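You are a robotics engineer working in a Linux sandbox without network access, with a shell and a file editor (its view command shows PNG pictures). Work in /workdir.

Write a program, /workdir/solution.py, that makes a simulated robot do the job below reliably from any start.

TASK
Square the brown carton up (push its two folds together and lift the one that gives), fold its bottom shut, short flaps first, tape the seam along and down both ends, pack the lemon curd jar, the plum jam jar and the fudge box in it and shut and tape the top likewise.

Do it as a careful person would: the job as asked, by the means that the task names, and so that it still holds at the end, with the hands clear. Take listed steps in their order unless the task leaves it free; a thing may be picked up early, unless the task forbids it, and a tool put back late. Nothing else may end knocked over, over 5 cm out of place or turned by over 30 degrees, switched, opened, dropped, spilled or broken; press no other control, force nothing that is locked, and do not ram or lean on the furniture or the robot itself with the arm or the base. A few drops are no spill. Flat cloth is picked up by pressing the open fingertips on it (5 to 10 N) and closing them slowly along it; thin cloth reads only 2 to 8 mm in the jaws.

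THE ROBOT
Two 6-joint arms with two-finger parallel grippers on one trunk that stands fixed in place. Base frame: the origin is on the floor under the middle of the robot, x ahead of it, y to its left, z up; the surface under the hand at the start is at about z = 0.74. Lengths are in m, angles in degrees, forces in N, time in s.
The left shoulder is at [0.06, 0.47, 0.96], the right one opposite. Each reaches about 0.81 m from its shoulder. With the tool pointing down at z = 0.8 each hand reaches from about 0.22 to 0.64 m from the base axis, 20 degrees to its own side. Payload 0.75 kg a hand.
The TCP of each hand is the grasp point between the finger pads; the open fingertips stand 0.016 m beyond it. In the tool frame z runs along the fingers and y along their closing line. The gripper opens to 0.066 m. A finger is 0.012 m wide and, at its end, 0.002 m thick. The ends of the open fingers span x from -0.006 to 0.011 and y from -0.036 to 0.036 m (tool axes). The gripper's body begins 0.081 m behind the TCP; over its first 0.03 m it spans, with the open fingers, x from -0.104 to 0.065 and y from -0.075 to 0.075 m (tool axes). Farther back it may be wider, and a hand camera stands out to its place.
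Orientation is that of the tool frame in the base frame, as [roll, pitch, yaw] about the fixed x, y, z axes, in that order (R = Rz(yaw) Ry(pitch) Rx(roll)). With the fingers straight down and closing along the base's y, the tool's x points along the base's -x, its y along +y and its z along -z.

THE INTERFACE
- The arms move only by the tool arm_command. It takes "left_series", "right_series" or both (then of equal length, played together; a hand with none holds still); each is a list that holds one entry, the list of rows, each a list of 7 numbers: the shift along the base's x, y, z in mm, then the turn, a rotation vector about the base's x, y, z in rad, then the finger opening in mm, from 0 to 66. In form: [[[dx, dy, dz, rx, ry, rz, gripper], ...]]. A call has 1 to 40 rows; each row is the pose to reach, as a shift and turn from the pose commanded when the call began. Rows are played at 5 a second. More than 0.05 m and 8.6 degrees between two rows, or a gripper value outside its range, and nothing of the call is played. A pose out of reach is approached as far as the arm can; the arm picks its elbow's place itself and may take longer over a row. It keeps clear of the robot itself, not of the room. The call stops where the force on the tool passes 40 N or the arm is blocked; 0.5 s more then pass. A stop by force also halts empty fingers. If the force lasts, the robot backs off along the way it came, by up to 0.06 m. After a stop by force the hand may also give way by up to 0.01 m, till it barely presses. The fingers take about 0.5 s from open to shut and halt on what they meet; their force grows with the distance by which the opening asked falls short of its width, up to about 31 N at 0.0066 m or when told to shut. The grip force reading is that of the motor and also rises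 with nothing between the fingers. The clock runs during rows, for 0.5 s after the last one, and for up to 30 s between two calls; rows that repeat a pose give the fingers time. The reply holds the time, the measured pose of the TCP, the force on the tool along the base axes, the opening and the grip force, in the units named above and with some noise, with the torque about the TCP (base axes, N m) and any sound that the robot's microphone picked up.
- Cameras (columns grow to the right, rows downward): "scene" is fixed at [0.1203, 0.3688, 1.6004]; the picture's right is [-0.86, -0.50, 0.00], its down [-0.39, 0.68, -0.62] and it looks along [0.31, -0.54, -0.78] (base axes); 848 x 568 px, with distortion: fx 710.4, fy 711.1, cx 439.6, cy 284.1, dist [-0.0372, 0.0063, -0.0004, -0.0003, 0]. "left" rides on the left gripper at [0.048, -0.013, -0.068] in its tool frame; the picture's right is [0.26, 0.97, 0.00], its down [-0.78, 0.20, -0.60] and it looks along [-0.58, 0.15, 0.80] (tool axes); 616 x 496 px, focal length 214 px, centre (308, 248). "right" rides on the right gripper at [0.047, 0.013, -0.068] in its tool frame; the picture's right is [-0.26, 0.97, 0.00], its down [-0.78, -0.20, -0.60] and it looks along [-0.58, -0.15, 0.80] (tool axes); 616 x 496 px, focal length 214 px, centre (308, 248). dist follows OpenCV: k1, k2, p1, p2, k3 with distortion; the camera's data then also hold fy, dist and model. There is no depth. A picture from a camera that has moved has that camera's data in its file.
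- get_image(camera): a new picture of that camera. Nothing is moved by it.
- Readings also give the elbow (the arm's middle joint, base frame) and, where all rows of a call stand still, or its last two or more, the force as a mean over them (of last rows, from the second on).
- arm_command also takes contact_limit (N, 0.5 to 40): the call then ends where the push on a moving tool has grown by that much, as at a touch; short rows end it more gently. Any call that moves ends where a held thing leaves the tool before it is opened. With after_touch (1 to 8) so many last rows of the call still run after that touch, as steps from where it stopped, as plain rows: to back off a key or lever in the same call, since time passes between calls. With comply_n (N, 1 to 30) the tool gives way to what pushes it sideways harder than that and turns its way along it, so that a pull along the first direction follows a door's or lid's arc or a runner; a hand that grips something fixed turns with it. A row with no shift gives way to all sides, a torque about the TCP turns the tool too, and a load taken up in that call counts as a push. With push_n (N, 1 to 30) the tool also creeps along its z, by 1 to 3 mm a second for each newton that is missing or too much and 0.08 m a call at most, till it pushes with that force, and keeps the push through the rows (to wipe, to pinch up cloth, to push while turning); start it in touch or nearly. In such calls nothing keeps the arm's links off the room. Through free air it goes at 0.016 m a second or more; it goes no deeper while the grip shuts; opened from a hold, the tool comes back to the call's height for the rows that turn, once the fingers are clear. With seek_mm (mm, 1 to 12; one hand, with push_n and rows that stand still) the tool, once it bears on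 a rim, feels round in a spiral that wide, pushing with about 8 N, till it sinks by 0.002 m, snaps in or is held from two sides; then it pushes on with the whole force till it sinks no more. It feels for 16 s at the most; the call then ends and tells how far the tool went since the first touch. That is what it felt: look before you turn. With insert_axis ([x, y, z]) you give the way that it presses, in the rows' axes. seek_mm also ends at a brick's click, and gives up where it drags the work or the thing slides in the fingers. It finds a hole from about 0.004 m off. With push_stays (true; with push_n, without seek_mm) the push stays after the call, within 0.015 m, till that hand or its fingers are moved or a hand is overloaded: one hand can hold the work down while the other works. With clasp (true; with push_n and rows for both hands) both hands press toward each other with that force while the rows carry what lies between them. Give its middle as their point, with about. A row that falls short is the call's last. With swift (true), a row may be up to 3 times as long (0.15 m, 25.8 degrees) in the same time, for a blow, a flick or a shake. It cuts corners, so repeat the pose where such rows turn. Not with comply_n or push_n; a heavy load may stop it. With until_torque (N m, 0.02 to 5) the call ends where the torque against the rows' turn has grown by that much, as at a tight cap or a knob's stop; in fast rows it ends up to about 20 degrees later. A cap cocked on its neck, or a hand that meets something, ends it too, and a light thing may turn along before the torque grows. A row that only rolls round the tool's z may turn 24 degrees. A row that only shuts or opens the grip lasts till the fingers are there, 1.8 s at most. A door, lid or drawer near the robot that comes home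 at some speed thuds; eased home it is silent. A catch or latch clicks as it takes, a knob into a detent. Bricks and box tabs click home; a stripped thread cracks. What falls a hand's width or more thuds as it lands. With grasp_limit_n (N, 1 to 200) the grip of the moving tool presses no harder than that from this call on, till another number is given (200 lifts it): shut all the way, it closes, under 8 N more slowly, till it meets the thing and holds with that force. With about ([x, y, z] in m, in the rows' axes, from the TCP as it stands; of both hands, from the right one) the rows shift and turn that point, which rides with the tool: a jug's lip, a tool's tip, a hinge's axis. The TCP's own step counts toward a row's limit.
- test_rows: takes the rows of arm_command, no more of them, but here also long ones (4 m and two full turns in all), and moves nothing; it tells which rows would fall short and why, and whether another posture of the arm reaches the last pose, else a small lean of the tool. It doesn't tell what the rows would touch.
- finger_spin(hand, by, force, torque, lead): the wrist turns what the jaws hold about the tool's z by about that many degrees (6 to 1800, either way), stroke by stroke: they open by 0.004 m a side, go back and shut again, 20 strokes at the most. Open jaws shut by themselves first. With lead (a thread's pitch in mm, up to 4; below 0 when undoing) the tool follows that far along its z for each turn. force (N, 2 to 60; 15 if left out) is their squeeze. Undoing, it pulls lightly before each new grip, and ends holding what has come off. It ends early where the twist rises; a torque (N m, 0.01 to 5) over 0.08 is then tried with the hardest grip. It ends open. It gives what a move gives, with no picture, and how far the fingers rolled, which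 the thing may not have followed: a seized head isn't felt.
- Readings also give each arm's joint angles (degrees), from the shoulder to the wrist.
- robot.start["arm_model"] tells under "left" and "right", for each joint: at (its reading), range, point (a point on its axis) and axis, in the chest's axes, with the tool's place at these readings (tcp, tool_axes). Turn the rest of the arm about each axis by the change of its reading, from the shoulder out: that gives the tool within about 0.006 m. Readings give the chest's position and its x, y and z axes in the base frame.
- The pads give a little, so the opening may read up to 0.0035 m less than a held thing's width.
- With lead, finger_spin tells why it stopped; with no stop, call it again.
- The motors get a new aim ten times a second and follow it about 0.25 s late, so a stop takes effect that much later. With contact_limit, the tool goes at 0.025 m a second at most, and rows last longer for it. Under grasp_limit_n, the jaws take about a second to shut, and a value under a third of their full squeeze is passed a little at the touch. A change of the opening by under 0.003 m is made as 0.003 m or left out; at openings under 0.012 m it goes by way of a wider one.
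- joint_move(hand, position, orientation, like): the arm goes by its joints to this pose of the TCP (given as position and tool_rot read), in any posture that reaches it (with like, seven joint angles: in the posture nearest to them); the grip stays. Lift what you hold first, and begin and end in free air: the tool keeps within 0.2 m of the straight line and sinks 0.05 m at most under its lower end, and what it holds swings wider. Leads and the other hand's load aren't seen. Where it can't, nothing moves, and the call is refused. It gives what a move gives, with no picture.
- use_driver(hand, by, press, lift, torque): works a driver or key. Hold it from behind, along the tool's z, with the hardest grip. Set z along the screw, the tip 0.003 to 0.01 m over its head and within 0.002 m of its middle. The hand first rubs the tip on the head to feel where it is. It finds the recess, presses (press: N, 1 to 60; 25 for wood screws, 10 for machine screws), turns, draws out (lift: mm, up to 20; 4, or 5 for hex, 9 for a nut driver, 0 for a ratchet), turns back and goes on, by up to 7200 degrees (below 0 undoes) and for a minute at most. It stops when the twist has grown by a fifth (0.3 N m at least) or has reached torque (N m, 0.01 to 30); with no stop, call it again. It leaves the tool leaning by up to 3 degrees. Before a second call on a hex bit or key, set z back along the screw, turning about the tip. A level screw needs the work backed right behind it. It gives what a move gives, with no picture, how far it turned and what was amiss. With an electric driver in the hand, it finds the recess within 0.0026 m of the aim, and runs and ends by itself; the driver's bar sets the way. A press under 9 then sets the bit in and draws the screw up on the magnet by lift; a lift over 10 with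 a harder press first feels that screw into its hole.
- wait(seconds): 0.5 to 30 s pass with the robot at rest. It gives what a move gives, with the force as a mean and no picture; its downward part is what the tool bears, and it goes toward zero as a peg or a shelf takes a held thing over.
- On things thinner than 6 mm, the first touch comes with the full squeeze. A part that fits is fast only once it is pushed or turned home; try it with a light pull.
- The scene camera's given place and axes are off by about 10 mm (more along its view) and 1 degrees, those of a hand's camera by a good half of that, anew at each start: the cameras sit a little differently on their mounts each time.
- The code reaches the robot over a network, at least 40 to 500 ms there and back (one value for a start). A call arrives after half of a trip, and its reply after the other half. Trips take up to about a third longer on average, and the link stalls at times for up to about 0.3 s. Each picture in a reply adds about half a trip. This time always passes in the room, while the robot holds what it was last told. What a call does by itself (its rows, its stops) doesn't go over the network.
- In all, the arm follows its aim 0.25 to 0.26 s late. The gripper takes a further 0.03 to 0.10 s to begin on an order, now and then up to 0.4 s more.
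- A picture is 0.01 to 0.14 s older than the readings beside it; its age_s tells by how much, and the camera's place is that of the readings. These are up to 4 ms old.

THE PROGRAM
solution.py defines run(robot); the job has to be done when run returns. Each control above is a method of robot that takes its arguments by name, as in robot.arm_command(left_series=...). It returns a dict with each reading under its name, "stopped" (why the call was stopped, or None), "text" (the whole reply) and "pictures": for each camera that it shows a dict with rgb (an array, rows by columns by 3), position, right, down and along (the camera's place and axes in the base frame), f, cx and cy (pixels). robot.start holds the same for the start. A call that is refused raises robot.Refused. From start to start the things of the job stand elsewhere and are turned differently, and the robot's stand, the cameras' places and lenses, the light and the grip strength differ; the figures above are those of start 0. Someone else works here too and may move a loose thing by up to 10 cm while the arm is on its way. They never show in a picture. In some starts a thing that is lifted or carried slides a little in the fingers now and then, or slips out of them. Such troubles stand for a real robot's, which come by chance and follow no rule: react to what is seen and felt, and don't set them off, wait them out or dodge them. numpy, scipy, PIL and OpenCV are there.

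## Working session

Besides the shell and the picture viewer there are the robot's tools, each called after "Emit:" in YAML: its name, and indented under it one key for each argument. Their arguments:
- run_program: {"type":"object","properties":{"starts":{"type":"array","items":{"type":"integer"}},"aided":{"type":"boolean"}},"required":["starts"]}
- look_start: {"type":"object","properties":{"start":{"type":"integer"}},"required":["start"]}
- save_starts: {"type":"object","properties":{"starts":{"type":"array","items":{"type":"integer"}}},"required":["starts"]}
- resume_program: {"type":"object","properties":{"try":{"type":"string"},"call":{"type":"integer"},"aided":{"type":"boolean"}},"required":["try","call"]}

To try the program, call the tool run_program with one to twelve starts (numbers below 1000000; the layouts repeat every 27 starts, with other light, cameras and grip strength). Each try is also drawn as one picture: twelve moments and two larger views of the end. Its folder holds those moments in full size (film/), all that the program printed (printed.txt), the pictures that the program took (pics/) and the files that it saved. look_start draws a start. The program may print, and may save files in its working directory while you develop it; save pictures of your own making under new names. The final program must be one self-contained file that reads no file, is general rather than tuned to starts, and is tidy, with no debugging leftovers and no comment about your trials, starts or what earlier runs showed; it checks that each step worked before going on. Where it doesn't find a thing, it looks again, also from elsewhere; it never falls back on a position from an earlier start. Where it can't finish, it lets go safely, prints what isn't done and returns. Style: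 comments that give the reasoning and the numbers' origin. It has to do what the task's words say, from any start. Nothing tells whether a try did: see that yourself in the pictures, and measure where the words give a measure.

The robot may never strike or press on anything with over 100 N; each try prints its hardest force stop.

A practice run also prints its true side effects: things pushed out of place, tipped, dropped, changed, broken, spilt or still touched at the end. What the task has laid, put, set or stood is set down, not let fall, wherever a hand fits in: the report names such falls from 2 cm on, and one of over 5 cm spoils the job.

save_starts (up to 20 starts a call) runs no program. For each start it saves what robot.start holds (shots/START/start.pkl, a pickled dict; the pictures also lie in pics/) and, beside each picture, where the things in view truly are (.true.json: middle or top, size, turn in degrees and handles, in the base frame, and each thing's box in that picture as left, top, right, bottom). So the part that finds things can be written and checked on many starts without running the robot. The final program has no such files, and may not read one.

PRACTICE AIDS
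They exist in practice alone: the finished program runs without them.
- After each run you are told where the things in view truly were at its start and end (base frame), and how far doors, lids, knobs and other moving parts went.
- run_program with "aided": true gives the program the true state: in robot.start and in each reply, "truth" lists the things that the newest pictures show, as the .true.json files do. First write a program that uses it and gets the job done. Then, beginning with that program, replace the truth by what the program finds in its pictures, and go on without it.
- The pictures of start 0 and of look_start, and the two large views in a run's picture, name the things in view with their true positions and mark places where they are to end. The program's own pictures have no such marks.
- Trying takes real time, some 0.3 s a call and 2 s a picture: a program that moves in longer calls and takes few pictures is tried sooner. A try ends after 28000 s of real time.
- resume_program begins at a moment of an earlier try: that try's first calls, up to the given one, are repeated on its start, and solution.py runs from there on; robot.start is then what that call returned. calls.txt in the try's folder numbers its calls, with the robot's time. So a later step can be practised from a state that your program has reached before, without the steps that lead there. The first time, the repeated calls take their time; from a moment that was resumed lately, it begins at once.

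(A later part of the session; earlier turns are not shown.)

```bash
cd /workdir && cat src/a_head.py src/b_arms.py src/c_things.py
```

```text
"""Square up a flat carton, tape its bottom, pack three goods, and tape its top.

The order of work:
  1. The goods wait on the free table beyond the tape gun, so that both hands have room.
  2. The flat carton is slid to where both arms reach its folds, and squared up.
  3. It is stood bottom up; the bottom is shut, short flaps first, and taped.
  4. It is turned over and packed; the top is shut and taped, and the gun is put back.

Lengths are in m, angles in degrees, forces in N and finger openings in mm. A pose is
(position, rotation matrix). For the carton, u runs along its length and n = Z x u.
"""
import contextlib
import copy
import itertools
import re

import cv2
import numpy as np
from numpy.lib.stride_tricks import sliding_window_view
from scipy.spatial.transform import Rotation

X, Y, Z = np.eye(3)
TABLE = 0.74
SIDE = {"left": 1, "right": -1}


class Trouble(Exception):
    """A step did not work out. Whoever catches this looks again and retries, or gives up."""


# ---------------------------------------------------------------- geometry

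def cosd(angle):
    return np.cos(np.radians(angle))


def sind(angle):
    return np.sin(np.radians(angle))


def unit(v):
    return np.asarray(v, float) / np.linalg.norm(v)


def heading(yaw):
    return np.array([cosd(yaw), sind(yaw), 0.0])


def yaw_of(v):
    return np.degrees(np.arctan2(v[1], v[0]))


def wrap(angle, period=360):
    return (angle + period / 2) % period - period / 2


def level(p, z=0.0):
    return np.array([p[0], p[1], z])


def from_vector(v):
    return cv2.Rodrigues(np.array(v, float))[0]


def to_vector(R):
    return Rotation.from_matrix(R).as_rotvec()


def about(axis, angle):
    return from_vector(unit(axis) * np.radians(angle))


def frame(z, y):
    """The tool's rotation with the fingers along z and closing as near to y as they can."""
    z = unit(z)
    y = unit(y - z * (y @ z))
    return np.column_stack([np.cross(y, z), y, z])


def slanted(ahead, dip, camera_up):
    """Fingers side by side that point along `ahead` and dip below it by an angle."""
    z = ahead * cosd(dip) - Z * sind(dip)
    return frame(z, np.cross(ahead, Z) * (1 if camera_up else -1))


# ---------------------------------------------------------------- the arms

# The links, from robot.start["arm_model"]. The third joint does not exist on these arms.
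UPPER_ARM, FOREARM, HAND = np.array([0.06, 0, 0.3]), 0.3, 0.1997
JOINTS = [0, 1, 3, 4, 5, 6]
LOW, HIGH = np.array([[-175, -104, 2, -175, -105, -175], [175, 70, 178, 175, 126, 175]])
# Joint stiffness in N m/rad, from how far the readings trail the command under known loads.
STIFFNESS = np.array([68, 140, 250, 40, 55, 5.0])
# Points on the fingertips' ends, in tool axes: their middle, their rubber pad, and their edge
# on the side away from the camera, which is slippery.
TIP, PAD, EDGE = np.array([[0.0025, 0, 0.016], [0, 0, 0.016], [-0.006, 0, 0.016]])
# The pads' ends grip card only while the fingers lean between -12 and 20 degrees off its normal.
GRIPPING = 6


def shoulder(hand):
    return np.array([0.06, 0.47 * SIDE[hand], 0.96])


def forward(hand, q):
    mirror = -SIDE[hand]
    waist = about(Z, mirror * q[0])
    forearm = waist @ about(Y, q[1] + q[3])
    R = forearm @ about(Z, mirror * q[4]) @ about(Y, q[5]) @ about(Z, mirror * q[6])
    elbow = shoulder(hand) + waist @ about(Y, q[1]) @ UPPER_ARM
    return elbow + FOREARM * forearm[:, 2] + HAND * R[:, 2], R


def inverse(hand, p, R):
    """The joint angles for a pose, with the elbow up and the wrist bent forward."""
    w = p - HAND * R[:, 2] - shoulder(hand)
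    upper = np.linalg.norm(UPPER_ARM)
    bend = (w @ w - upper ** 2 - FOREARM ** 2) / (2 * upper * FOREARM)
    if abs(bend) > 1:
        raise Trouble(f"the {hand} hand cannot reach {np.round(p, 2)}")
    elbow, offset = np.degrees(np.arccos(bend)), yaw_of(UPPER_ARM[[2, 0]])
    lift = (yaw_of([w[2], np.hypot(w[0], w[1])]) - offset
            - yaw_of([upper + FOREARM * bend, FOREARM * sind(elbow)]))
    W = (about(Z, yaw_of(w)) @ about(Y, lift + elbow + offset)).T @ R
    mirror = -SIDE[hand]
    return np.array([mirror * yaw_of(w), lift, 0, elbow + offset, mirror * yaw_of(W[:, 2]),
                     np.degrees(np.arccos(np.clip(W[2, 2], -1, 1))),
                     mirror * yaw_of([-W[2, 0], W[2, 1]])])


def jacobian(hand, p, R):
    """The shift and turn of the tool for a degree of each joint."""
    q = inverse(hand, p, R)
    nudged = [forward(hand, q + 0.01 * np.eye(7)[joint]) for joint in JOINTS]
    return np.array([np.r_[p1 - p, to_vector(R1 @ R.T)] for p1, R1 in nudged]).T / 0.01


def loaded(hand, p, R, force, moment=(0, 0, 0)):
    """The pose to command so that the soft joints push with this force when the tool is at p."""
    q, torque = inverse(hand, p, R), np.degrees(np.r_[force, moment] @ jacobian(hand, p, R))
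    q[JOINTS] += np.degrees(torque / STIFFNESS)
    return forward(hand, q)


def touching(hand, point, R, tip, force=(0, 0, 0)):
    """The pose that puts a point of the fingers on `point`, pushing with a force."""
    return loaded(hand, point - R @ tip, R, np.array(force, float))


def raised(pose, height):
    return pose[0] + height * Z, pose[1]


def swung(hand, pose, yaw):
    """The pose turned with the arm's waist, until the arm points at this yaw."""
    turn = about(Z, yaw - yaw_of(pose[0] - HAND * pose[1][:, 2] - shoulder(hand)))
    return shoulder(hand) + turn @ (pose[0] - shoulder(hand)), turn @ pose[1]


def drawn_in(hand, pose):
    """The pose, moved level toward the shoulder and with the wrist less bent, if that is needed
    to have it within easy reach."""
    wrist = pose[0] - HAND * pose[1][:, 2] - shoulder(hand)
    excess = np.linalg.norm(wrist[:2]) - np.sqrt(0.59 ** 2 - wrist[2] ** 2)
    q = inverse(hand, pose[0] - max(0, excess) * unit(level(wrist)), pose[1])
    q[5] = min(q[5], HIGH[4] - 8)
    return forward(hand, q)


def together(steps):
    """A list of {hand: pose} as {hand: list of poses}."""
    return {hand: [step[hand] for step in steps] for hand in steps[0]}


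class Arms:
    """Moves the hands to poses in the room.

    The hands truly lie some millimetres and degrees from where they are read. Most of that is
    a constant offset of each joint, which the pictures reveal bit by bit; `error` is the rest,
    as last seen or felt. Every command makes up for both.
    """

    def __init__(self, robot):
        self.robot = robot
        self.reading = robot.start
        self.command = {hand: self.read(hand) for hand in SIDE}
        self.opening = {hand: min(66, self.width(hand)) for hand in SIDE}
        self.offsets = {hand: np.zeros(7) for hand in SIDE}
        self.error = {hand: (np.zeros(3), np.eye(3)) for hand in SIDE}
        self.holding = dict.fromkeys(SIDE, 0)    # the force that each hand was told to grip with
        self.sounds = []

    def read(self, hand):
        angles = self.reading[hand + "_tool_rot"]
        return (np.array(self.reading[hand + "_position"], float),
                Rotation.from_euler("xyz", angles, degrees=True).as_matrix())

    def width(self, hand):
        return 1000 * self.reading[hand + "_gripper_width"]

    def by_offsets(self, hand, pose):
        return forward(hand, inverse(hand, *pose) + self.offsets[hand])

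    def in_room(self, hand, pose):
        (shift, turn), (p, R) = self.error[hand], self.by_offsets(hand, pose)
        return p + shift, turn @ R

    def as_read(self, hand, pose):
        shift, turn = self.error[hand]
        return forward(hand, inverse(hand, pose[0] - shift, turn.T @ pose[1]) - self.offsets[hand])

    def comfort(self, hand, *poses):
        """The least margin of these poses, up to 30: in degrees from the joints' limits and from
        the straight wrist, where the arm stalls, and in steps of 2 mm from the arm's full stretch
        (0.606 m from shoulder to wrist). A margin of 10 is enough to work with."""
        margins = [30]
        for p, R, *_ in poses:
            margins.append((0.605 - np.linalg.norm(p - HAND * R[:, 2] - shoulder(hand))) / 0.002)
            if margins[-1] > 0:
                q = (inverse(hand, p, R) - self.offsets[hand])[JOINTS]
                margins += [q[4] - 8, *np.minimum(q - LOW, HIGH - q)]
        return min(margins)

    def correct(self, hand, miss):
        """Takes note that the hand truly is this far from where it was reckoned to be."""
        shift, turn = self.error[hand]
        self.error[hand] = shift + miss, turn

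    def pose(self, hand):
        """Where the hand has got to."""
        return self.in_room(hand, self.read(hand))

    def point(self, hand, tip):
        """Where a point of the hand, given in tool axes, has got to."""
        p, R = self.pose(hand)
        return p + R @ tip

    def aim(self, hand):
        """Where the hand was last told to go."""
        return self.in_room(hand, self.command[hand])

    def go(self, speed=0.2, turn=40, hold=0, **ways):
        """Moves the named hands in straight lines through poses, which may have the finger
        opening as a third entry. `hold` repeats the last row, to give the fingers time."""
        ways = {hand: way if isinstance(way, list) else [way] for hand, way in ways.items()}
        rows = {hand: [(*self.command[hand], self.opening[hand])] for hand in ways}
        for i in range(max(map(len, ways.values()))):
            legs = {}
            for hand, way in ways.items():
                goal, (p0, R0, opening) = way[min(i, len(way) - 1)], rows[hand][-1]
                p1, R1 = self.as_read(hand, goal)
                legs[hand] = p0, R0, p1 - p0, to_vector(R1 @ R0.T), (*goal, opening)[2]
            seconds = max(max(np.linalg.norm(leg[2]) / speed,
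                              np.degrees(np.linalg.norm(leg[3])) / turn) for leg in legs.values())
            count = max(1, int(np.ceil(5 * seconds - 1e-6)))
            for hand, (p0, R0, shift, spin, opening) in legs.items():
                rows[hand] += [(p0 + f * shift, from_vector(f * spin) @ R0, opening)
                               for f in np.arange(1, count + 1) / count]
        rows = {hand: way[1:] + way[-1:] * hold for hand, way in rows.items()}
        for first in range(0, max(map(len, rows.values())), 40):
            self.play({hand: way[first:first + 40] for hand, way in rows.items()})

    def play(self, rows, **series):
        for hand, way in rows.items():
            p0, R0 = self.command[hand]
            series[hand + "_series"] = [[np.r_[1000 * (p - p0), to_vector(R @ R0.T), opening].tolist()
                                         for p, R, opening in way]]
        try:
            self.reading = self.robot.arm_command(**series)
        except self.robot.Refused as refusal:
            raise Trouble(f"a move was refused: {refusal}")
        for hand, way in rows.items():
            self.command[hand], self.opening[hand] = way[-1][:2], way[-1][2]
        text = self.reading["text"]
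        for line in text.splitlines():
            if line.startswith("heard:"):
                self.sounds += line[6:].replace(",", " ").split()
        stop = self.reading["stopped"]
        if stop or "out of reach" in text:
            # The robot then takes the measured poses as the commanded ones.
            self.command = {hand: self.read(hand) for hand in SIDE}
            if not stop or "left the tool" not in stop or any(self.holding.values()):
                raise Trouble(stop or "a pose was out of reach")
            # Only a flap has got away from between the fingers, as it should.
            done = int(re.search(r"row (\d+)", stop)[1])
            self.play({hand: way[done:] or way[-1:] for hand, way in rows.items()})

    def swing(self, **goals):
        """Moves through free air joint by joint, which keeps clear of the straight wrist and
        of the joints' limits. The tool never dips below the lower end of its way."""
        ends = {hand: (inverse(hand, *self.aim(hand)), inverse(hand, *goal[:2]))
                for hand, goal in goals.items()}
        count = int(max(np.abs(q1 - q0).max() for q0, q1 in ends.values()) / 12) + 1
        ways = {}
        for hand, (q0, q1) in ends.items():
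            floor = min(self.aim(hand)[0][2], goals[hand][0][2])
            poses = [forward(hand, q0 + (q1 - q0) * (i + 1) / count) for i in range(count)]
            ways[hand] = [(level(p, max(p[2], floor)), R, *goals[hand][2:]) for p, R in poses]
        self.go(speed=0.245, turn=42.5, **ways)

    def settle(self, rounds=2, **goals):
        """Takes out what friction and weight leave between the command and the hand."""
        for _ in range(rounds):
            miss = {hand: goal[0] - self.pose(hand)[0] for hand, goal in goals.items()}
            if max(np.linalg.norm(m) for m in miss.values()) < 0.002:
                break
            self.go(speed=0.05, **{hand: (self.aim(hand)[0] + miss[hand], *goal[1:])
                                   for hand, goal in goals.items()})

    def shift(self, speed=0.15, **shifts):
        if shifts:
            self.go(speed, **{hand: (self.aim(hand)[0] + shift, self.aim(hand)[1])
                              for hand, shift in shifts.items()})

    def rise(self, height, hands=SIDE):
        """Lifts the hands that are below this height up to it: straight, as far as they reach."""
        ways = {}
        for hand in hands:
            p, R = self.aim(hand)
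            if p[2] < height - 0.005:
                ways[hand] = [drawn_in(hand, (level(p, z), R)) for z in np.linspace(p[2], height, 4)[1:]]
        if ways:
            self.go(0.15, **ways)

    def set_down(self, hand, height):
        """Lowers what a hand holds by about this height, until the hand no longer follows. Then it
        takes the press off, or the fingers would strike the table as they open."""
        self.shift(0.05, **{hand: (0.004 - height) * Z})
        for _ in range(4):
            before = self.pose(hand)[0][2]
            self.shift(0.04, **{hand: -0.006 * Z})
            if before - self.pose(hand)[0][2] < 0.003:
                break
        self.go(0.05, **{hand: (level(self.aim(hand)[0], self.pose(hand)[0][2]), self.aim(hand)[1])})

    def grip(self, hand, force=200):
        """Shuts the fingers, with no more than this force."""
        self.play({hand: [(*self.command[hand], 0)] * 3}, grasp_limit_n=force)
        self.holding[hand] = force

    def release(self, hand, opening=66):
        force, self.holding[hand] = self.holding[hand], 0
        self.play({hand: [(*self.command[hand], opening)] * 3})
        if 0 < force < 200:    # the limit is lifted only once the fingers are off the thing
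            self.play({hand: [(*self.command[hand], opening)]}, grasp_limit_n=200)


# ---------------------------------------------------------------- the things

# The carton, from hinge to hinge, and the height of its upper long hinges when it stands on its
# top flaps or on its taped bottom. The short flaps hinge one thickness of card lower.
LENGTH, WIDTH, WALL, FLAP, CARD = 0.21, 0.15, 0.096, 0.076, 0.0035
SLOTS = 0.001, 0.006    # how much narrower than their walls the long and the short flaps are
BOTTOM_UP, UPRIGHT = 0.9125, 0.837
SHORT_MOMENT, LONG_MOMENT = 0.14, 0.22    # N m to fold a flap, from the wrists' readings
# For each good: where the TCP sets it down in the carton, along and across, how far the tool is
# tipped, and how far it is then slid toward the near end.
PACKING = {"fudge box": (-0.046, 0, 26, 0),
           "first jar": (0.014, 0.034, 0, 0.026), "second jar": (0.014, -0.034, 0, 0.026)}
JAR, FUDGE, GUN = (0.053, 0.053, 0.064), (0.09, 0.05, 0.035), (0.307, 0.125, 0.058)
LYING_JAR = JAR[::-1]    # a jar that has fallen over; its x runs toward the lid
SIZES = {"fudge box": [FUDGE], "first jar": [JAR, LYING_JAR], "second jar": [JAR, LYING_JAR]}
FUDGE_GRIP = 10    # N: the card box bears about 25 N, less than the fingers' full squeeze
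# The gun's axes: x from handle to roller, z up as it lies on the table, from its middle.
GUN_GRIP, ROLLER = np.array([-0.05, -0.0174, -0.004]), np.array([0.141, -0.05, 0])
ROLL, ROLLER_RADIUS, TAPE = (0.0305, 0.009), 0.0125, 0.048
GUN_HEIGHT = TABLE + GUN[2] / 2
GUN_WEIGHT, PAD_STIFFNESS = 5, 14    # N, and N m/rad with which the pads resist its twisting


class Thing:
    """A rigid thing: where its middle is and how it is turned."""

    def __init__(self, centre, axes, size=(0, 0, 0)):
        self.size = size
        self.move_to(centre, axes)

    def move_to(self, centre, axes):
        """`axes` is a rotation matrix, or the yaw of a thing that is level."""
        self.centre = np.array(centre, float)
        self.axes = about(Z, axes) if np.isscalar(axes) else axes
        self.yaw = yaw_of(self.axes[:, 0])
        self.u, self.n = heading(self.yaw), heading(self.yaw + 90)
        self.values = *self.centre[:2], self.yaw

    @property
    def lying(self):
        return self.size == LYING_JAR

    def turn_from(self, other):
        return wrap(self.yaw - other.yaw)

    def toward(self, goal, share):
        """The thing part of the way to a goal."""
        return Thing(self.centre + share * (goal.centre - self.centre), self.yaw + share * goal.turn_from(self))

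    def carry(self, before, pose):
        """Where a pose goes when it rides along from the thing `before` to this one."""
        turn = self.axes @ about(Y, 90 * (self.lying - before.lying)) @ before.axes.T
        return self.centre + turn @ (pose[0] - before.centre), turn @ pose[1]


class Good(Thing):
    @property
    def round(self):
        return self.size == JAR

    @property
    def width(self):
        return self.size[1]

    @property
    def top(self):
        return self.centre[2] + self.size[2] / 2

    @property
    def packed(self):
        return self.top - self.size[2] > TABLE + CARD

    def closing_yaws(self):
        return range(0, 180, 15) if self.round else [self.yaw + 90]

    def grip_height(self, tilt):
        """Near its top, so that the hand stays high in the carton; a lying jar just over its axis."""
        return self.centre[2] + 0.003 if self.lying else self.top - 0.008 - 0.00015 * abs(tilt)

    def turn_from(self, other):
        return 0 if self.round else wrap(self.yaw - other.yaw, 180)


class Carton(Thing):
    """Its centre is on the table, under the middle of its four walls."""

    state, angle, flaps = "flat", 2, (0, 0, 0, 0)

    def expect(self, state, centre, yaw):
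        """Takes note of what a step should have done; the next look tells whether it did."""
        self.state = state
        self.move_to(centre, yaw)

    def distance(self, place):
        """How far a place on the table is from the flat blank."""
        local = self.axes.T @ (level(place) - level(self.centre))
        return np.linalg.norm(np.maximum(np.abs(local) - ((LENGTH + WIDTH) / 2, WALL / 2 + FLAP, 0), 0))
```

```bash
cd /workdir && cat dev/spy.py dev/harness.py; ls runs | tail -12; ls runs/086_start13 | head -20
```

```text
# ---- practice stand-in: seeing by truth, while collecting pictures
from scipy.optimize import least_squares
import pickle
np.set_printoptions(precision=3, suppress=True, linewidth=200)
def _T(L,name):
    for t in L:
        if t['name']==name: return t
def true_box(L):
    t=_T(L,'brown carton inside'); W={n:_T(L,'brown carton'+n) for n in ('',' back wall',' left wall',' right wall')}
    P={k:np.array(w['centre']) for k,w in W.items() if w}
    if ' left wall' in P and ' right wall' in P: d=P[' right wall']-P[' left wall']; c=(P[' right wall']+P[' left wall'])/2; yaw=yaw_of(d)
    elif '' in P and ' back wall' in P: c=(P['']+P[' back wall'])/2; yaw=W['']['yaw']
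    elif t: c=np.array(t['top']); yaw=t['yaw']
    else: return None
    return c,yaw
def true_flat(L):
    t=_T(L,'brown carton')
    if t: return np.array(t['centre']),t['yaw']
    t=_T(L,'brown carton inside'); return level(np.array(t['top'])+0.042*heading(t['yaw']+90),0.742),t['yaw']
def true_gun(L,guess):
    t=_T(L,'red tape gun')
    if t is None: return None
    c=np.array(t['centre']); hd=np.array(t['handles'][0])
    def res(v):
        G=from_vector(v)@guess
        return np.r_[(c+G@[-0.093,-0.0174,0]-hd)*2000,np.degrees(np.arccos(G[2,2]))-t['tilt'],np.hypot(G[0,0],G[1,0])*wrap(yaw_of(G[:,0])-t['yaw']),v*0.5]
    return c,from_vector(least_squares(res,np.zeros(3)).x)@guess
def true_state(L):
    o=''
    for t in L:
        n=t['name']
        if n=='brown carton': o+=f"C{t['centre']} y{t['yaw']:.0f} t{t['tilt']} "
        elif 'now' in t and abs(t['now'])>1 and ('flap' in n or 'left wall' in n): o+=''.join(w[0] for w in n.split()[2:])+f"={t['now']:.0f} "
    return o

# ---- practice tracing
import inspect,os
TRACE=set()
_init=Job.__init__
def _ini(s,robot):
    global JOB; JOB=s; _init(s,robot)
Job.__init__=_ini
def _stack(): return [f for f in inspect.stack(0) if isinstance(f.frame.f_locals.get('self'),(Worker,Job))]
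def _truth():
    L=[]
    for T in REC.truths[::-1]: L+=[t for t in T if not _T(L,t['name'])]
    return L
def _draw(view,layers):
    im=np.clip(view.rgb[:,:,::-1]*1.2,0,255).astype(np.uint8).copy()
    for colour,parts,hid in layers:
      mixes,normals=view.outline(parts+hid,len(parts))
      if len(mixes):
        px=view.pixels(view.local(mixes@np.vstack(parts+hid))); miss,plain=view.edges(colour,px,normals,3)
        for p,m,pl in zip(px,miss,plain):
            cv2.circle(im,tuple(np.round(p*16).astype(int)),18,(0,255,0) if abs(m)<2.5 else (0,0,255) if pl else (255,128,0),-1,cv2.LINE_AA,4)
    return im
_match=Eyes.match
def _spy(shape,guess,spread,views,*a):
    f=_match(shape,guess,spread,views,*a); st=inspect.stack(0); fn=[x.function for x in st[1:5]]; lc={}
    for x in st[1:5][::-1]: lc.update(x.frame.f_locals)
    tag='carton' if 'match_carton' in fn else 'good' if 'find_good' in fn else 'gun' if 'find_gun' in fn else fn[0]
    sub=lc['state'] if tag=='carton' else 'LY '*(lc['size']==LYING_JAR)+lc['name'] if tag=='good' else ''; L=_truth(); o=''
    g=f or max((Fit(shape,guess,spread,views,r) for r in (14,30,60)),key=lambda f:f.score); v=g.values
    try:
        if tag=='carton':
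            W={n:_T(L,'brown carton'+n) for n in ('',' back wall',' left wall',' right wall')}; P={k:np.array(w['centre']) for k,w in W.items() if w}
            c=(P['']+P[' back wall'])/2 if '' in P and ' back wall' in P else (P[' right wall']+P[' left wall'])/2
            yaw=yaw_of(P['']-P[' back wall'])+90 if sub=='on end' else yaw_of(P[' right wall']-P[' left wall']) if ' left wall' in P and ' right wall' in P else W['']['yaw']
            o=f"d{np.round(1000*(v[:2]-c[:2])).astype(int)} {wrap(v[2]-yaw,180):.1f} ang {np.round(v[3:]).astype(int)} | "+true_state(L)
        elif tag in('good','gun'):
            t=min((t for t in L if (sub[-3:] or 'gun') in t['name']),key=lambda t:np.linalg.norm(t['centre'][:2]-v[:2]))
            o=f"d{np.round(1000*(v[:2]-t['centre'][:2])).astype(int)} {0 if 'jar' in sub else wrap(v[2]-t['yaw'],180):.0f} tilt {t['tilt']} z {t['centre'][2]}"
    except Exception: pass
    print(f"[{REC.n}] {'look' if f else 'NO'} {tag} {sub} {''.join(x.hand[0] for x in views)} s{g.score:.2f} u{g.surprise:.0f}",np.round(v[:3],3) if tag in('carton','good','gun') else np.round(v*1000).astype(int),o)
    if 'pics' in TRACE or not f or f.score<0.75:
        os.makedirs('fit',exist_ok=True)
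        cv2.imwrite(f"fit/{REC.n:03d}_{tag}_{sub.replace(' ','')}.jpg",np.hstack([_draw(x,shape(v)) for x in g.views[-6:]]))
    return f
Eyes.match=staticmethod(_spy)
_play=Arms.play
def _traced(s,rows,**kw):
    st=_stack(); names=[f.function for f in st]; k=len(s.sounds)
    try: _play(s,rows,**kw)
    except Trouble as e:
        print(f'[{REC.n}] TROUBLE in',names[:3],st[0].lineno if st else '',e); raise
    finally:
        r=s.reading; L=r.get('truth',[]); T=JOB.taper
        if 'roll' in names[:1] and 'rolls' in TRACE:
            p,R=s.pose('right'); g=true_gun(L,R@JOB.eyes.gun_grip[1]); b=true_box(L); lc=st[0].frame.f_locals
            o=f"[{REC.n}] {[round(float(lc[k])*m) for k,m in (('along',1e3),('height',1e3),('lean',1),('push',1),('press',1))]} est {np.round(T.roller()*1000).astype(int)}"
            if g and b:
                A=about(Z,JOB.eyes.carton.yaw+wrap(b[1]-JOB.eyes.carton.yaw,180))
                o+=f" true {np.round(A.T@(g[0]+g[1]@ROLLER-level(b[0],T.top))*1000).astype(int)} lean {np.degrees(np.arctan2(g[1][:,0]@A[:,0],-g[1][2,0])):.0f} box {np.round(A.T@(b[0]-JOB.eyes.carton.centre)*1000)[:2].astype(int)}"
            print(o,f"M {JOB.eyes.carton.n@r['right_moment']:.2f} q6 {r['right_joint angles'][5]:.0f}",*s.sounds[k:])
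        elif TRACE&set(names):
            o=f"[{REC.n}] {names[0]}:{st[0].lineno} "
            for h in rows: o+=f"{h[0]} {np.round(s.pose(h)[0]*1000).astype(int)} e{np.round((s.read(h)[0]-s.command[h][0])*1000).astype(int)} F{np.round(r[h+'_wrist_force']).astype(int)} w{s.width(h):.0f} "
            print(o,true_state(L),*s.sounds[k:])
        elif s.sounds[k:]: print(f'[{REC.n}] heard',names[:2],*s.sounds[k:])
Arms.play=_traced
_strip=Eyes.strip
def _sp(s,top,*a):
    v=_strip(s,top,0.08); d=''.join('.123456789#'[int(x*10+0.001)] for x in v)
    print(f'[{REC.n}] STRIP near',d[20:28][::-1],d[:20],d[28:],'far')
    if 'stop' in TRACE: raise SystemExit
    return np.r_[v[:24],v[28:32]]
Eyes.strip=_sp

# ---------------- practice harness (not part of the final program) ----------------
import pickle as _pk, builtins as _bi, traceback as _tb, os as _os
_out=open('out.txt','w',buffering=1)
def print(*a,**k): _bi.print(*a,file=_out,**k)
def _pack(r):
    r=dict(r)
    if 'pictures' in r: r['pictures']={c:dict(p,rgb=cv2.imencode('.png',p['rgb'],[cv2.IMWRITE_PNG_COMPRESSION,1])[1]) for c,p in r['pictures'].items()}
    return r
def _unpack(r):
    r=dict(r)
    if 'pictures' in r: r['pictures']={c:dict(p,rgb=cv2.imdecode(p['rgb'],1)) for c,p in r['pictures'].items()}
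    return r
def _load(d):
    L=[]
    with open(d+'/rec.pkl','rb') as f:
        while True:
            try: L.append(_pk.load(f))
            except EOFError: return L
def _same(a,b):
    if isinstance(a,dict): return a.keys()==b.keys() and all(_same(a[k],b[k]) for k in a)
    if isinstance(a,(str,bool)) or a is None: return a==b
    return np.shape(a)==np.shape(b) and np.allclose(a,b,atol=0.05)
class _Rec:
    def __init__(s,robot,resume):
        s.r=robot; s.Refused=robot.Refused; s.f=open('rec.pkl','wb'); s.n=0; s.old=[]; s.truths=[]
        s.start=robot.start
        if resume:
            s.old=_load('/workdir/runs/'+resume[0])[:resume[1]+1]; s.start=_unpack(s.old[0][2])
        _pk.dump(('start',{},_pack(s.start)),s.f)
    def __getattr__(s,name):
        def call(**kw):
            r=call0(**kw)
            if name!='get_image': s.truths=[]
            s.truths.append(r.get('truth',[])); return r
        def call0(**kw):
            s.n+=1
            if s.n<len(s.old):
                nm,k,r=s.old[s.n]
                if nm!=name: raise RuntimeError(f'replay differs at call {s.n}: {nm} / {name}')
                if not _same(k,kw): print(f'!! replay args differ at call {s.n}')
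                _pk.dump((nm,k,r),s.f); s.f.flush()
                if s.n==len(s.old)-1: print('======== live from here')
                return _unpack(r)
            try: r=getattr(s.r,name)(**kw)
            except s.Refused as e:
                s.n-=1; print('REFUSED',name,e); raise
            _pk.dump((name,kw,_pack(r)),s.f); s.f.flush()
            return r
        return call
_run=run
def run(robot):
    global REC
    REC=_Rec(robot,RESUME)
    try: _run(REC)
    except SystemExit: pass
    except Exception: print(_tb.format_exc()); _bi.print(_tb.format_exc().splitlines()[-1])
    print('END',JOB.taped,JOB.arms.reading['time'],JOB.arms.offsets)
def _methods(src):
    import ast
    src=src.split('# ---- practice stand-in')[0]
    return {(c.name,f.name):f for c in ast.parse(src).body if isinstance(c,ast.ClassDef) for f in c.body if isinstance(f,ast.FunctionDef) and not f.decorator_list}
def _chain():
    """while calls are replayed, methods that have changed since run as they were then"""
    import ast,glob
    new=_methods(''.join(open(f).read() for f in sorted(glob.glob('/workdir/src/[a-g]*.py')))); res=RESUME; lim=10**9; V=[]
    while res:
        src=open(f'/workdir/runs/{res[0]}/solution.py').read(); lim=min(lim,res[1]); V.insert(0,(lim,_methods(src)))
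        res=eval(re.findall(r'^RESUME=(.*)$',src,flags=re.M)[0])
    for key in {k for _,M in V for k in M if k not in new or ast.dump(M[k])!=ast.dump(new[k])}:
        fs=[]
        for lim,M in V:
            ns={}
            if key in M: exec(compile(ast.Module([M[key]],[]),'old','exec'),globals(),ns); fs.append((lim,ns[key[1]]))
        cls=globals()[key[0]]
        if key[1]=='__init__' or key==('Arms','play'): continue
        def make(fs,now):
            def call(*a,**k): return next((f for lim,f in fs if REC.n<lim),now or fs[-1][1])(*a,**k)
            return call
        setattr(cls,key[1],make(fs,getattr(cls,key[1],None)))
if RESUME: _chain()
084_start9
085_start1
085_start10
085_start2
085_start5
086_start12
086_start13
086_start14
086_start15
086_start16
086_start17
086_start18
calls.txt
film
film.png
fit
out.txt
pics
printed.txt
rec.pkl
solution.py
```

```bash
cd /workdir && cat src/f_eyes.py && sed -n 1,60p src/g1_goods.py && grep -an "" runs/086_start13/out.txt | sed -n '20,60p' | cut -c1-220
```

```text
# ---------------------------------------------------------------- the eyes

# Where the left and the right hand look over the table from: x, y, the yaw that the camera faces
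# and the fingers' dip. The turned wrists also bring out the joints' offsets.
LOOKOUTS = [((0.28, 0.12, -15, 90), (0.28, -0.36, 15, 90)), ((0.44, 0.15, 15, 70), (0.44, -0.4, -20, 75)),
            ((0.35, 0.04, -40, 72), (0.3, -0.74, 10, 90))]
# Each new look over the table is from somewhat elsewhere.
LOOKOUT_SHIFTS = np.array([[0, 0, 0], [0.03, -0.05, 0], [0, 0.05, 0.02]])
EVERYWHERE = (0.45, -0.35, 0), 0.65    # the middle and the radius of what the arms reach
MATCH = 0.62    # the least score of a fit that is believed


def likeliest(fits):
    """The key and the fit with the best score, of fits that may be None."""
    return max(fits.items(), key=lambda item: item[1].score if item[1] else 0)


class Eyes:
    """Finds the things with the hand cameras, and learns from that where the hands truly are."""

    def __init__(self, arms):
        self.arms = arms
        # A root of the covariance of both arms' joint offsets, in degrees.
        self.joint_doubt = np.diag([1.0, 1, 1, 3, 3, 3] * 2)
        self.mounts, self.whites = {}, {}
        self.goods, self.gun, self.carton = {}, None, None
        self.gun_grip = None    # the gun's middle and axes, in tool axes
        self.shots = [(hand, arms.robot.start["pictures"][hand], arms.read(hand)) for hand in SIDE]
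        self.shifts = itertools.cycle(LOOKOUT_SHIFTS)

    def shoot(self, hand):
        return hand, self.arms.robot.get_image(camera=hand)["pictures"][hand], self.arms.read(hand)

    def develop(self, shots):
        return [View(hand, picture, read, self.mounts[hand], self.whites[hand]) for hand, picture, read in shots]

    def views(self, *hands):
        return self.develop([self.shoot(hand) for hand in hands])

    def calibrate(self, shots):
        """Takes each camera's white from the table, and its place on the hand from where it shows
        the open fingers. They alone are dark in all of its pictures."""
        for hand in SIDE:
            pictures = [picture for taken_by, picture, _ in shots if taken_by == hand]
            pixels = pictures[-1]["rgb"].reshape(-1, 3).astype(np.float32)
            self.whites[hand] = np.median(pixels[pixels[:, 1] >= np.percentile(pixels[:, 1], 60)], axis=0)
            (p, R), given = next(read for taken_by, _, read in shots if taken_by == hand), pictures[0]
            mount = R.T @ (given["position"] - p), R.T @ np.column_stack([given[k] for k in ("right", "down", "along")])
            brightest = np.max([picture["rgb"] for picture in pictures], axis=0)
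            view = View(hand, dict(given, rgb=brightest), (0 * Z, np.eye(3)), mount, self.whites[hand])
            view.slack = 0.007, 0.012
            fit = max((Fit(finger_shape, [0], [1], [view], reach) for reach in (20, 40)), key=lambda fit: fit.score)
            self.mounts[hand] = fit.views[0].camera() if fit.score > 0 else mount

    def reckon(self, views):
        """Gives the views the poses and the slack that follow from what is known of the joints."""
        for view in views:
            view.pose = self.arms.by_offsets(view.hand, view.read)
            view.joint_slack = jacobian(view.hand, *view.pose) @ np.split(self.joint_doubt, 2)[view.hand == "right"]
            view.slack = 0.0025, 0.014
        return views

    def learn(self, fit):
        """Takes over what a fit says about the hands. The offsets stay a little in doubt, since
        they also stand for the joints' play."""
        arms, (change, covariance) = self.arms, fit.joints
        for hand, part in zip(SIDE, np.split(self.joint_doubt @ change, 2)):
            arms.offsets[hand][JOINTS] += part
        self.joint_doubt = np.linalg.cholesky(self.joint_doubt @ covariance @ self.joint_doubt.T + 0.02 * np.eye(12))
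        for view in fit.views:
            p, R = arms.by_offsets(view.hand, view.read)
            if np.array_equal(view.read[0], arms.read(view.hand)[0]):
                arms.error[view.hand] = view.pose[0] - p, view.pose[1] @ R.T

    @staticmethod
    def match(shape, guess, spread, views, radius=0, turn=0, allowed=lambda values: True, thorough=False):
        """The best fit at the guess or, failing that, within a radius and a turn of it; or None.
        A thorough search is not content with a fit that is only fair."""
        best, guess = None, np.array(guess, float)
        places = filter(allowed, search(shape, guess, views, radius, turn) if radius else ())
        for rough in itertools.chain([guess], itertools.islice(places, 5)):
            for reach in (14, 30, 60):
                fit = Fit(shape, rough, spread, views, reach)
                if allowed(fit.values) and fit.score > (best.score if best else MATCH):
                    best = fit
                if best and best.score > 0.85:
                    return best
            if best and not thorough:
                break
        return best

    # ------------------------------------------------------------ finding in given views

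    def match_carton(self, state, views, guess, radius, turn):
        _, angle, upper, _ = STATES[state]
        # Flaps stand still until they are first folded; shut ones are held.
        flaps = [1 if state in ("flat", "lying") or fold == 90 else 8 if fold else 3 for fold in upper]
        spread = [0.03, 0.03, 10, 1 if state == "flat" else 5 if state in ("lying", "bottom up") else 2, *flaps]
        return self.match(carton_shape(state), [*guess, angle, *upper], spread, self.reckon(views), radius, turn)

    def take_carton(self, state, fit):
        self.learn(fit)
        self.carton = Carton(level(fit.values), fit.values[2])
        self.carton.state, self.carton.angle, self.carton.flaps = state, fit.values[3], fit.values[4:]

    def find_gun(self, views, guess, radius, turn):
        fit = self.match(gun_shape, guess, [0.03, 0.03, 10], self.reckon(views), radius, turn)
        if fit:
            self.learn(fit)
            self.gun = Thing(level(fit.values, GUN_HEIGHT), fit.values[2], GUN)
        return fit

    def find_good(self, name, sizes, views, guess, radius, foot=TABLE):
        """Finds a good that has one of these sizes along its axes, that is, stands or lies. The jars
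        are alike but for their contents, so each is the one that the other is not."""
        taken = [good.centre[:2] for key, good in self.goods.items() if key != name]
        size, fit = likeliest({size: self.match(
            lambda values: SHAPES[size](values, foot), guess, [0.03, 0.03, 20], self.reckon(views), radius, 90 * (size != JAR),
            lambda values: all(np.linalg.norm(values[:2] - other) > 0.04 for other in taken), len(sizes) > 1) for size in sizes})
        if not fit:
            return None
        self.goods[name] = good = Good(level(fit.values, foot + size[2] / 2), fit.values[2], size)
        if good.lying:    # its outline is too soft to learn from
            ahead, behind = (sum(view.ribs(good, end) for view in fit.views) for end in (1, -1))
            good.move_to(good.centre, good.yaw + 180 * (behind > ahead))
        else:
            self.learn(fit)
        return fit

    # ------------------------------------------------------------ looking over the table

    def look_from(self, lookouts, shift, hands=SIDE):
        shots = []
        for lookout in lookouts:
            self.arms.swing(**{hand: (*drawn_in(hand, (shift + (x, y, 1.11), slanted(heading(yaw), dip, False))), 66)
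                               for hand, (x, y, yaw, dip) in zip(SIDE, lookout) if hand in hands})
            shots += [self.shoot(hand) for hand in hands]
        return shots

    @property
    def surveyed(self):
        return self.carton and self.gun and len(self.goods) == len(PACKING)

    def survey(self):
        """Finds all the things at the start. Two lookouts mostly show them; else a third is added."""
        shift = next(self.shifts)
        for lookouts in (LOOKOUTS[:2], LOOKOUTS[2:]):
            self.shots += self.look_from(lookouts, shift)
            self.calibrate(self.shots)
            views = self.develop(self.shots)
            fit = None if self.carton else self.match_carton("flat", views, (0.45, -0.2, -90), 0.3, 90)
            if fit:
                self.take_carton("flat", fit)
            if not self.gun:
                self.find_gun(views, (0.45, -0.45, 0), 0.3, 180)
            for name in PACKING:
                if name not in self.goods:
                    self.find_good(name, SIZES[name][:1], views, (0.5, 0, 0), 0.4)
            if self.surveyed:
                return
        raise Trouble("the carton, the gun and the three goods are not all to be seen")

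    def look_over(self, states):
        """Finds the things anew. The carton is in one of these states, or else in any."""
        views = self.develop(self.look_from(LOOKOUTS, next(self.shifts)))
        for names in (states, [state for state in STATES if state not in states]):
            state, fit = likeliest({state: self.match_carton(state, views, self.carton.values, 0.2, 90) for state in names})
            if fit:
                self.take_carton(state, fit)
                break
        else:
            raise Trouble("the carton is in no state that is known")
        self.find_gun(views, self.gun.values, 0.4, 180)
        # First each good near its place, so that a jar that has strayed is not taken for the other.
        loose = [name for name, good in self.goods.items() if not good.packed]
        for name in [name for name in loose if not self.find_good(name, SIZES[name], views, self.goods[name].values, 0.13)]:
            self.find_good(name, SIZES[name], views, *EVERYWHERE)

    def look_for_gun(self):
        views = self.develop(self.look_from(LOOKOUTS[::2], next(self.shifts), ["right"]))
        self.find_gun(views, self.gun.values, 0.25, 180)

    # ------------------------------------------------------------ looking again, from where the hands are

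    @staticmethod
    def unmoved(name, before, now):
        if np.linalg.norm(level(now.centre - before.centre)) > 0.035 or abs(now.turn_from(before)) > 20:
            raise Trouble(f"the {name} is not where it was")
        return now

    def box(self, state, *hands, steady=True):
        before = self.carton
        views = self.views(*hands)
        for view in views:
            if self.arms.holding[view.hand] == FUDGE_GRIP:    # its label would pass for the table
                view.ignore(block(0.012 * Z, 0.1 * X, 0.055 * Y, 0.045 * Z))
        fit = self.match_carton(state, views, before.values, 0.12, 30)
        if not fit:
            raise Trouble(f"the carton is not seen to be {state}")
        self.take_carton(state, fit)
        return self.unmoved("carton", before, self.carton) if steady else self.carton

    def good(self, name, hand, foot=TABLE):
        """Also makes sure that no good near it has been moved, perhaps into the hand's way."""
        before, (view,) = self.goods[name], self.views(hand)
        for other, good in list(self.goods.items()):
            if other != name and not good.packed and np.linalg.norm(good.centre - before.centre) < 0.22:
                self.find_good(other, [good.size], [view], good.values, 0.11)
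                self.unmoved(other, good, self.goods[other])
        if foot > TABLE:    # the carton's floor lies in shade
            view.light *= 4
        if not self.find_good(name, [before.size], [view], before.values, 0.12, foot):
            raise Trouble(f"the {name} is not to be seen")
        return self.unmoved(name, before, self.goods[name])

    def gun_on_table(self):
        before = self.gun
        if not self.find_gun(self.views("right"), before.values, 0.12, 30):
            raise Trouble("the gun is not to be seen")
        return self.unmoved("gun", before, self.gun)

    def gun_in_hand(self):
        """Measures how the gun sits in the fingers. It can slide and turn in the pads' plane."""
        offset, turn = self.gun_grip
        view, = self.views("right")
        view.pose, view.slack = (0 * Z, np.eye(3)), (0.002, 0.01)

        def grip(values):
            axes = from_vector(values[3:]) @ turn
            return values[:3] + axes @ turn.T @ offset, axes
        fit = self.match(lambda values: gun_layers(*grip(values)), np.zeros(6), [0.012, 0.002, 0.008, 0.03, 0.2, 0.03], [view])
        if not fit:
            raise Trouble("the gun is not seen in the fingers")
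        self.gun_grip = grip(fit.values)

    def roller(self):
        """How far the roller is from where it is reckoned to be, by the left camera; or None."""
        (p, R), (offset, turn), (view,) = self.arms.pose("right"), self.gun_grip, self.views("left")
        view.pose = self.arms.pose("left")
        fit = self.match(lambda v: roller_layers(p + R @ offset + v[:3], R @ turn @ from_vector(v[3:])),
                         np.zeros(6), [0.015] * 3 + [0.003] * 3, [view])
        return fit and fit.values[:3]

    def strip(self, top, tail=0.04):
        """How plainly the hands see tape on both sides of the seam, every 0.01 m along it and
        down the end walls. Each camera counts for the faces that are turned to it."""
        box, half = self.carton, LENGTH / 2 + CARD
        stations = [(along * X + top * Z, Z) for along in np.linspace(-0.095, 0.095, 20)]
        stations += [(end * half * X + (top - down) * Z, end * X) for end in (-1, 1) for down in np.arange(0.01, tail + 0.001, 0.01)]
        seen = np.zeros((len(stations), 2))
        for view in self.views(*SIDE):
            view.pose = self.arms.pose(view.hand)
            for sides, (place, normal) in zip(seen, stations):
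                place = box.centre + box.axes @ place
                if (view.camera()[0] - place) @ box.axes @ normal > 0:
                    shown = view.shows("tape", place + np.outer(np.r_[-12:-4, 5:13] / 1000, box.n))
                    sides[:] = np.maximum(sides, np.nan_to_num(shown).reshape(2, -1).mean(axis=1))
        return seen.min(axis=1)


# ---------------------------------------------------------------- the work

CLEAR = 0.99    # fingertips at this height pass over the carton with its flaps up
# Out of the other arm's way, with the fingers down.
REST = {hand: (np.array([0.30, 0.42 * side, 1.04]), frame(-Z, Y), 66) for hand, side in SIDE.items()}
# What the arms stand on, with the 0.01 m that the robot keeps clear of it.
PLATFORM = Thing((0, 0, 0.42), 0, (0.38, 1.2, 0.84))
# Where the carton stands while both hands crease the bottom's short flaps.
CREASING_PLACE = np.array([0.41, -0.08, 0])
# Where it stands for taping and packing. With the seam at this yaw the right arm stays short
# of its full stretch and of its straight wrist all along the strip.
WORK_PLACE, WORK_YAW = np.array([0.39, -0.08, 0]), -22


class Worker:
    def __init__(self, arms, eyes):
        self.arms, self.eyes = arms, eyes

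    def make_way(self, hand):
        """Takes the other hand to its own side."""
        other = "left" if hand == "right" else "right"
        if self.arms.aim(other)[0][1] * SIDE[other] < 0.35:
            self.arms.swing(**{other: REST[other]})


def hand_outline():
    """Points on the open gripper, in tool axes: fingers, their rail, the camera, its mount and the wrist."""
    points = []
    for z, x, y in ((0.016, 0.011, 0.036), (-0.015, 0.019, 0.049), (-0.045, 0.027, 0.062),
                    (-0.065, 0.027, 0.075)):
        points += [(a * x, b * y, z) for a in (-1, 0, 1) for b in (-1, 1)]
    for x, z in ((0.06, -0.065), (-0.06, -0.09), (-0.115, -0.09), (-0.115, -0.13), (0.06, -0.2), (-0.06, -0.2)):
        points += [(x, y, z) for y in (-0.03, 0, 0.03)]
    return np.array(points)


def clearance(pose, others):
    """How far the gripper stays from the table, the platform and the other things."""
    points = pose[0] + hand_outline() @ pose[1].T
    gaps = [points[6:, 2].min() - TABLE]
    for other in others + [PLATFORM]:
        local = np.abs((points - other.centre) @ other.axes) - np.array(other.size) / 2
        gaps.append(np.linalg.norm(np.maximum(local, 0), axis=1).min())
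    return min(gaps)


class Packer(Worker):
    """Moves the goods: first out of the way, later into the carton."""

    taken = None    # the hand that holds a good, its name, and the pose that the hand took it in
    leftmost = 0

    def others(self, name):
        return [good for key, good in self.eyes.goods.items() if key != name] + [self.eyes.gun]

    def best_grip(self, hand, good, others, tilts=range(-70, 71, 5), offset=0):
        """The grip that has the most room and the least tilt; or None.

20:[68] look good first jar l s0.82 u1 [0.583 0.039 0.   ] d[ 4 -4] 0 tilt 0 z 0.772
21:[70] look good first jar l s0.84 u1 [0.583 0.038 0.   ] d[ 4 -5] 0 tilt 0 z 0.772
22:[85] look good first jar l s0.83 u0 [  0.327   0.064 -60.   ] d[ 0 -6] 0 tilt 0 z 0.772
23:[88] look good first jar r s0.84 u3 [  0.325   0.072 -60.   ] d[-2  2] 0 tilt 0 z 0.772
24:[90] look good first jar r s0.84 u0 [  0.326   0.071 -60.   ] d[-1  1] 0 tilt 0 z 0.772
25:[104] look good fudge box r s0.82 u0 [   0.472   -0.742 -165.531] d[-7 -6] -3 tilt 0 z 0.757
26:[104] look good second jar r s0.72 u0 [   0.355   -0.855 -120.   ] d[-13  -6] 0 tilt 0 z 0.772
27:[104] look good first jar r s0.84 u2 [   0.365   -0.744 -165.   ] d[-6 -6] 0 tilt 0 z 0.772
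28:[108] look gun  rr s0.94 u7 [ 0.469 -0.545 13.886] d[-9  6] -1 tilt 0 z 0.769
29:[110] look carton flat r s0.93 u3 [  0.46   -0.178 -92.045] d[-11  -7] -1.2 ang [2 0 0 0 0] | C[0.472, -0.096, 0.742] y-91 t0 lw=2 
30:[115] look carton flat r s0.94 u1 [  0.403  -0.112 -89.938] d[-11  -7] -0.9 ang [2 0 0 0 0] | C[0.412, -0.03, 0.742] y-89 t0 lw=2 
31:[118] look carton flat lr s0.93 u1 [  0.409  -0.107 -90.213] d[-4 -2] -1.3 ang [2 0 0 0 0] | C[0.412, -0.03, 0.742] y-89 t0 lw=2 
32:[132] look carton lying lr s0.89 u16 [  0.361  -0.013 -60.929] d[-5 -3] -1.6 ang [79  0  0  0  0] | C[0.359, 0.002, 0.742] y-59 t0 lw=79 ftf=1 
33:Trouble: the carton is not where it was
34:[143] NO carton flat lrlrlr s0.12 u91 [  0.406  -0.034 -64.366] d[ 40 -24] -5.0 ang [ 1  0 -1  0  0] | C[0.359, 0.002, 0.742] y-59 t0 lw=79 ftf=1 
35:[143] look carton lying lrlrlr s0.97 u5 [  0.363  -0.011 -60.466] d[-3 -1] -1.1 ang [79  0 -1  1  0] | C[0.359, 0.002, 0.742] y-59 t0 lw=79 ftf=1 
36:[143] look gun  lrlrlr s0.94 u6 [ 0.467 -0.549 13.667] d[-11   2] -1 tilt 0 z 0.769
37:[143] look good fudge box lrlrlr s0.78 u12 [   0.463   -0.736 -164.624] d[-16   0] -2 tilt 0 z 0.757
38:[143] look good first jar lrlrlr s0.94 u6 [   0.357   -0.743 -165.   ] d[-14  -5] 0 tilt 0 z 0.772
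39:[143] look good LY first jar lrlrlr s0.73 u6 [  0.358  -0.748 -87.631] d[-13 -10] 0 tilt 0 z 0.772
40:[143] look good second jar lrlrlr s0.93 u6 [   0.356   -0.864 -120.   ] d[-12 -15] 0 tilt 0 z 0.772
41:[143] look good LY second jar lrlrlr s0.68 u16 [  0.36   -0.881 -87.932] d[ -8 -32] 0 tilt 0 z 0.772
42:[145] TROUBLE in ['quarter_turn', 'stand_bottom_up', 'work'] 1457 a pose was out of reach
43:Trouble: a pose was out of reach
44:[156] look carton lying lrlrlr s0.98 u5 [  0.366  -0.016 -60.444] d[ 0 -6] -1.4 ang [79  0  0  0  0] | C[0.359, 0.002, 0.742] y-59 t0 lw=79 ftf=1 
45:[156] look gun  lrlrlr s0.92 u11 [ 0.467 -0.553 13.565] d[-11  -2] -1 tilt 0 z 0.769
46:[156] look good fudge box lrlrlr s0.78 u9 [   0.461   -0.737 -164.148] d[-18  -1] -1 tilt 0 z 0.757
47:[156] look good first jar lrlrlr s0.95 u5 [   0.358   -0.747 -165.   ] d[-13  -9] 0 tilt 0 z 0.772
48:[156] look good LY first jar lrlrlr s0.72 u3 [  0.358  -0.749 -87.495] d[-13 -11] 0 tilt 0 z 0.772
49:[156] look good second jar lrlrlr s0.90 u3 [   0.356   -0.862 -120.   ] d[-12 -13] 0 tilt 0 z 0.772
50:[156] look good LY second jar lrlrlr s0.65 u21 [  0.362  -0.878 -89.093] d[ -6 -29] 0 tilt 0 z 0.772
51:[157] TROUBLE in ['quarter_turn', 'stand_bottom_up', 'work'] 1456 a pose was out of reach
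52:Trouble: a pose was out of reach
53:[167] look carton lying lrlrlr s0.97 u4 [  0.367  -0.017 -60.364] d[ 1 -7] -1.4 ang [80  0  0  0  0] | C[0.359, 0.002, 0.742] y-59 t0 lw=79 ftf=1 
54:[167] look gun  lrlrlr s0.90 u12 [ 0.469 -0.551 13.683] d[-9  0] -1 tilt 0 z 0.769
55:[167] look good fudge box lrlrlr s0.97 u2 [   0.466   -0.744 -163.824] d[-13  -8] -1 tilt 0 z 0.757
56:[167] look good first jar lrlrlr s0.93 u6 [   0.359   -0.747 -165.   ] d[-12  -9] 0 tilt 0 z 0.772
57:[167] look good LY first jar lrlrlr s0.69 u5 [  0.361  -0.749 -90.45 ] d[-10 -11] 0 tilt 0 z 0.772
58:[167] look good second jar lrlrlr s0.91 u4 [   0.358   -0.863 -120.   ] d[-10 -14] 0 tilt 0 z 0.772
59:[167] NO good LY second jar lrlrlr s0.59 u13 [  0.359  -0.866 -91.706] d[ -9 -17] 0 tilt 0 z 0.772
60:[168] TROUBLE in ['quarter_turn', 'stand_bottom_up', 'work'] 1456 a pose was out of reach
```

```bash
cd /workdir && ls runs/086_start13/pics | head -80 | tr '\n' ' '; ls runs/086_start13/fit runs/086_start13/film | tr '\n' ' '; sed -n '120,135p' runs/086_start13/calls.txt | cut -c1-200
```

```text
000_left.json 000_left.png 000_right.json 000_right.png 000_scene.json 000_scene.png 002_left.json 002_left.png 003_right.json 003_right.png 006_left.json 006_left.png 007_right.json 007_right.png 011_right.json 011_right.png 014_right.json 014_right.png 031_right.json 031_right.png 034_left.json 034_left.png 036_left.json 036_left.png 058_left.json 058_left.png 063_right.json 063_right.png 065_right.json 065_right.png 082_right.json 082_right.png 085_left.json 085_left.png 087_left.json 087_left.png 105_left.json 105_left.png 109_right.json 109_right.png 111_right.json 111_right.png 127_right.json 127_right.png 130_right.json 130_right.png 132_right.json 132_right.png 135_right.json 135_right.png 140_right.json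 140_right.png 143_left.json 143_left.png 144_right.json 144_right.png 159_left.json 159_left.png 160_right.json 160_right.png 165_left.json 165_left.png 166_right.json 166_right.png 168_left.json 168_left.png 169_right.json 169_right.png 171_left.json 171_left.png 172_right.json 172_right.png 179_left.json 179_left.png 180_right.json 180_right.png 183_left.json 183_left.png 184_right.json 184_right.png runs/086_start13/film: 00_0s.png 01_22s.png 02_43s.png 03_65s.png 04_93s.png 05_121s.png 06_149s.png 07_193s.png 08_257s.png 09_329s.png 10_410s.png 11_508s.png  runs/086_start13/fit: 009_good_fudgebox.jpg 011_good_fudgebox.jpg 029_good_firstjar.jpg 066_good_secondjar.jpg 104_good_secondjar.jpg 143_carton_flat.jpg 143_good_LYfirstjar.jpg 143_good_LYsecondjar.jpg 156_good_LYfirstjar.jpg 156_good_LYsecondjar.jpg 167_good_LYfirstjar.jpg 167_good_LYsecondjar.jpg 178_good_LYfirstjar.jpg 178_good_LYsecondjar.jpg 189_good_LYfirstjar.jpg 189_good_LYsecondjar.jpg 200_good_LYfirstjar.jpg 200_good_LYsecondjar.jpg 211_good_LYsecondjar.jpg 222_good_LYfirstjar.jpg 222_good_LYsecondjar.jpg 233_good_LYfirstjar.jpg 233_good_LYsecondjar.jpg 120 196.7 s arm_command
121 198.6 s arm_command
122 201.0 s arm_command
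123 202.5 s arm_command
124 204.3 s arm_command
125 206.9 s arm_command
126 210.6 s arm_command
127 212.2 s arm_command
128 215.5 s arm_command
129 218.4 s arm_command
130 223.2 s arm_command
131 223.4 s get_image
132 223.8 s get_image
133 225.8 s arm_command
134 227.1 s arm_command
135 229.4 s arm_command
```

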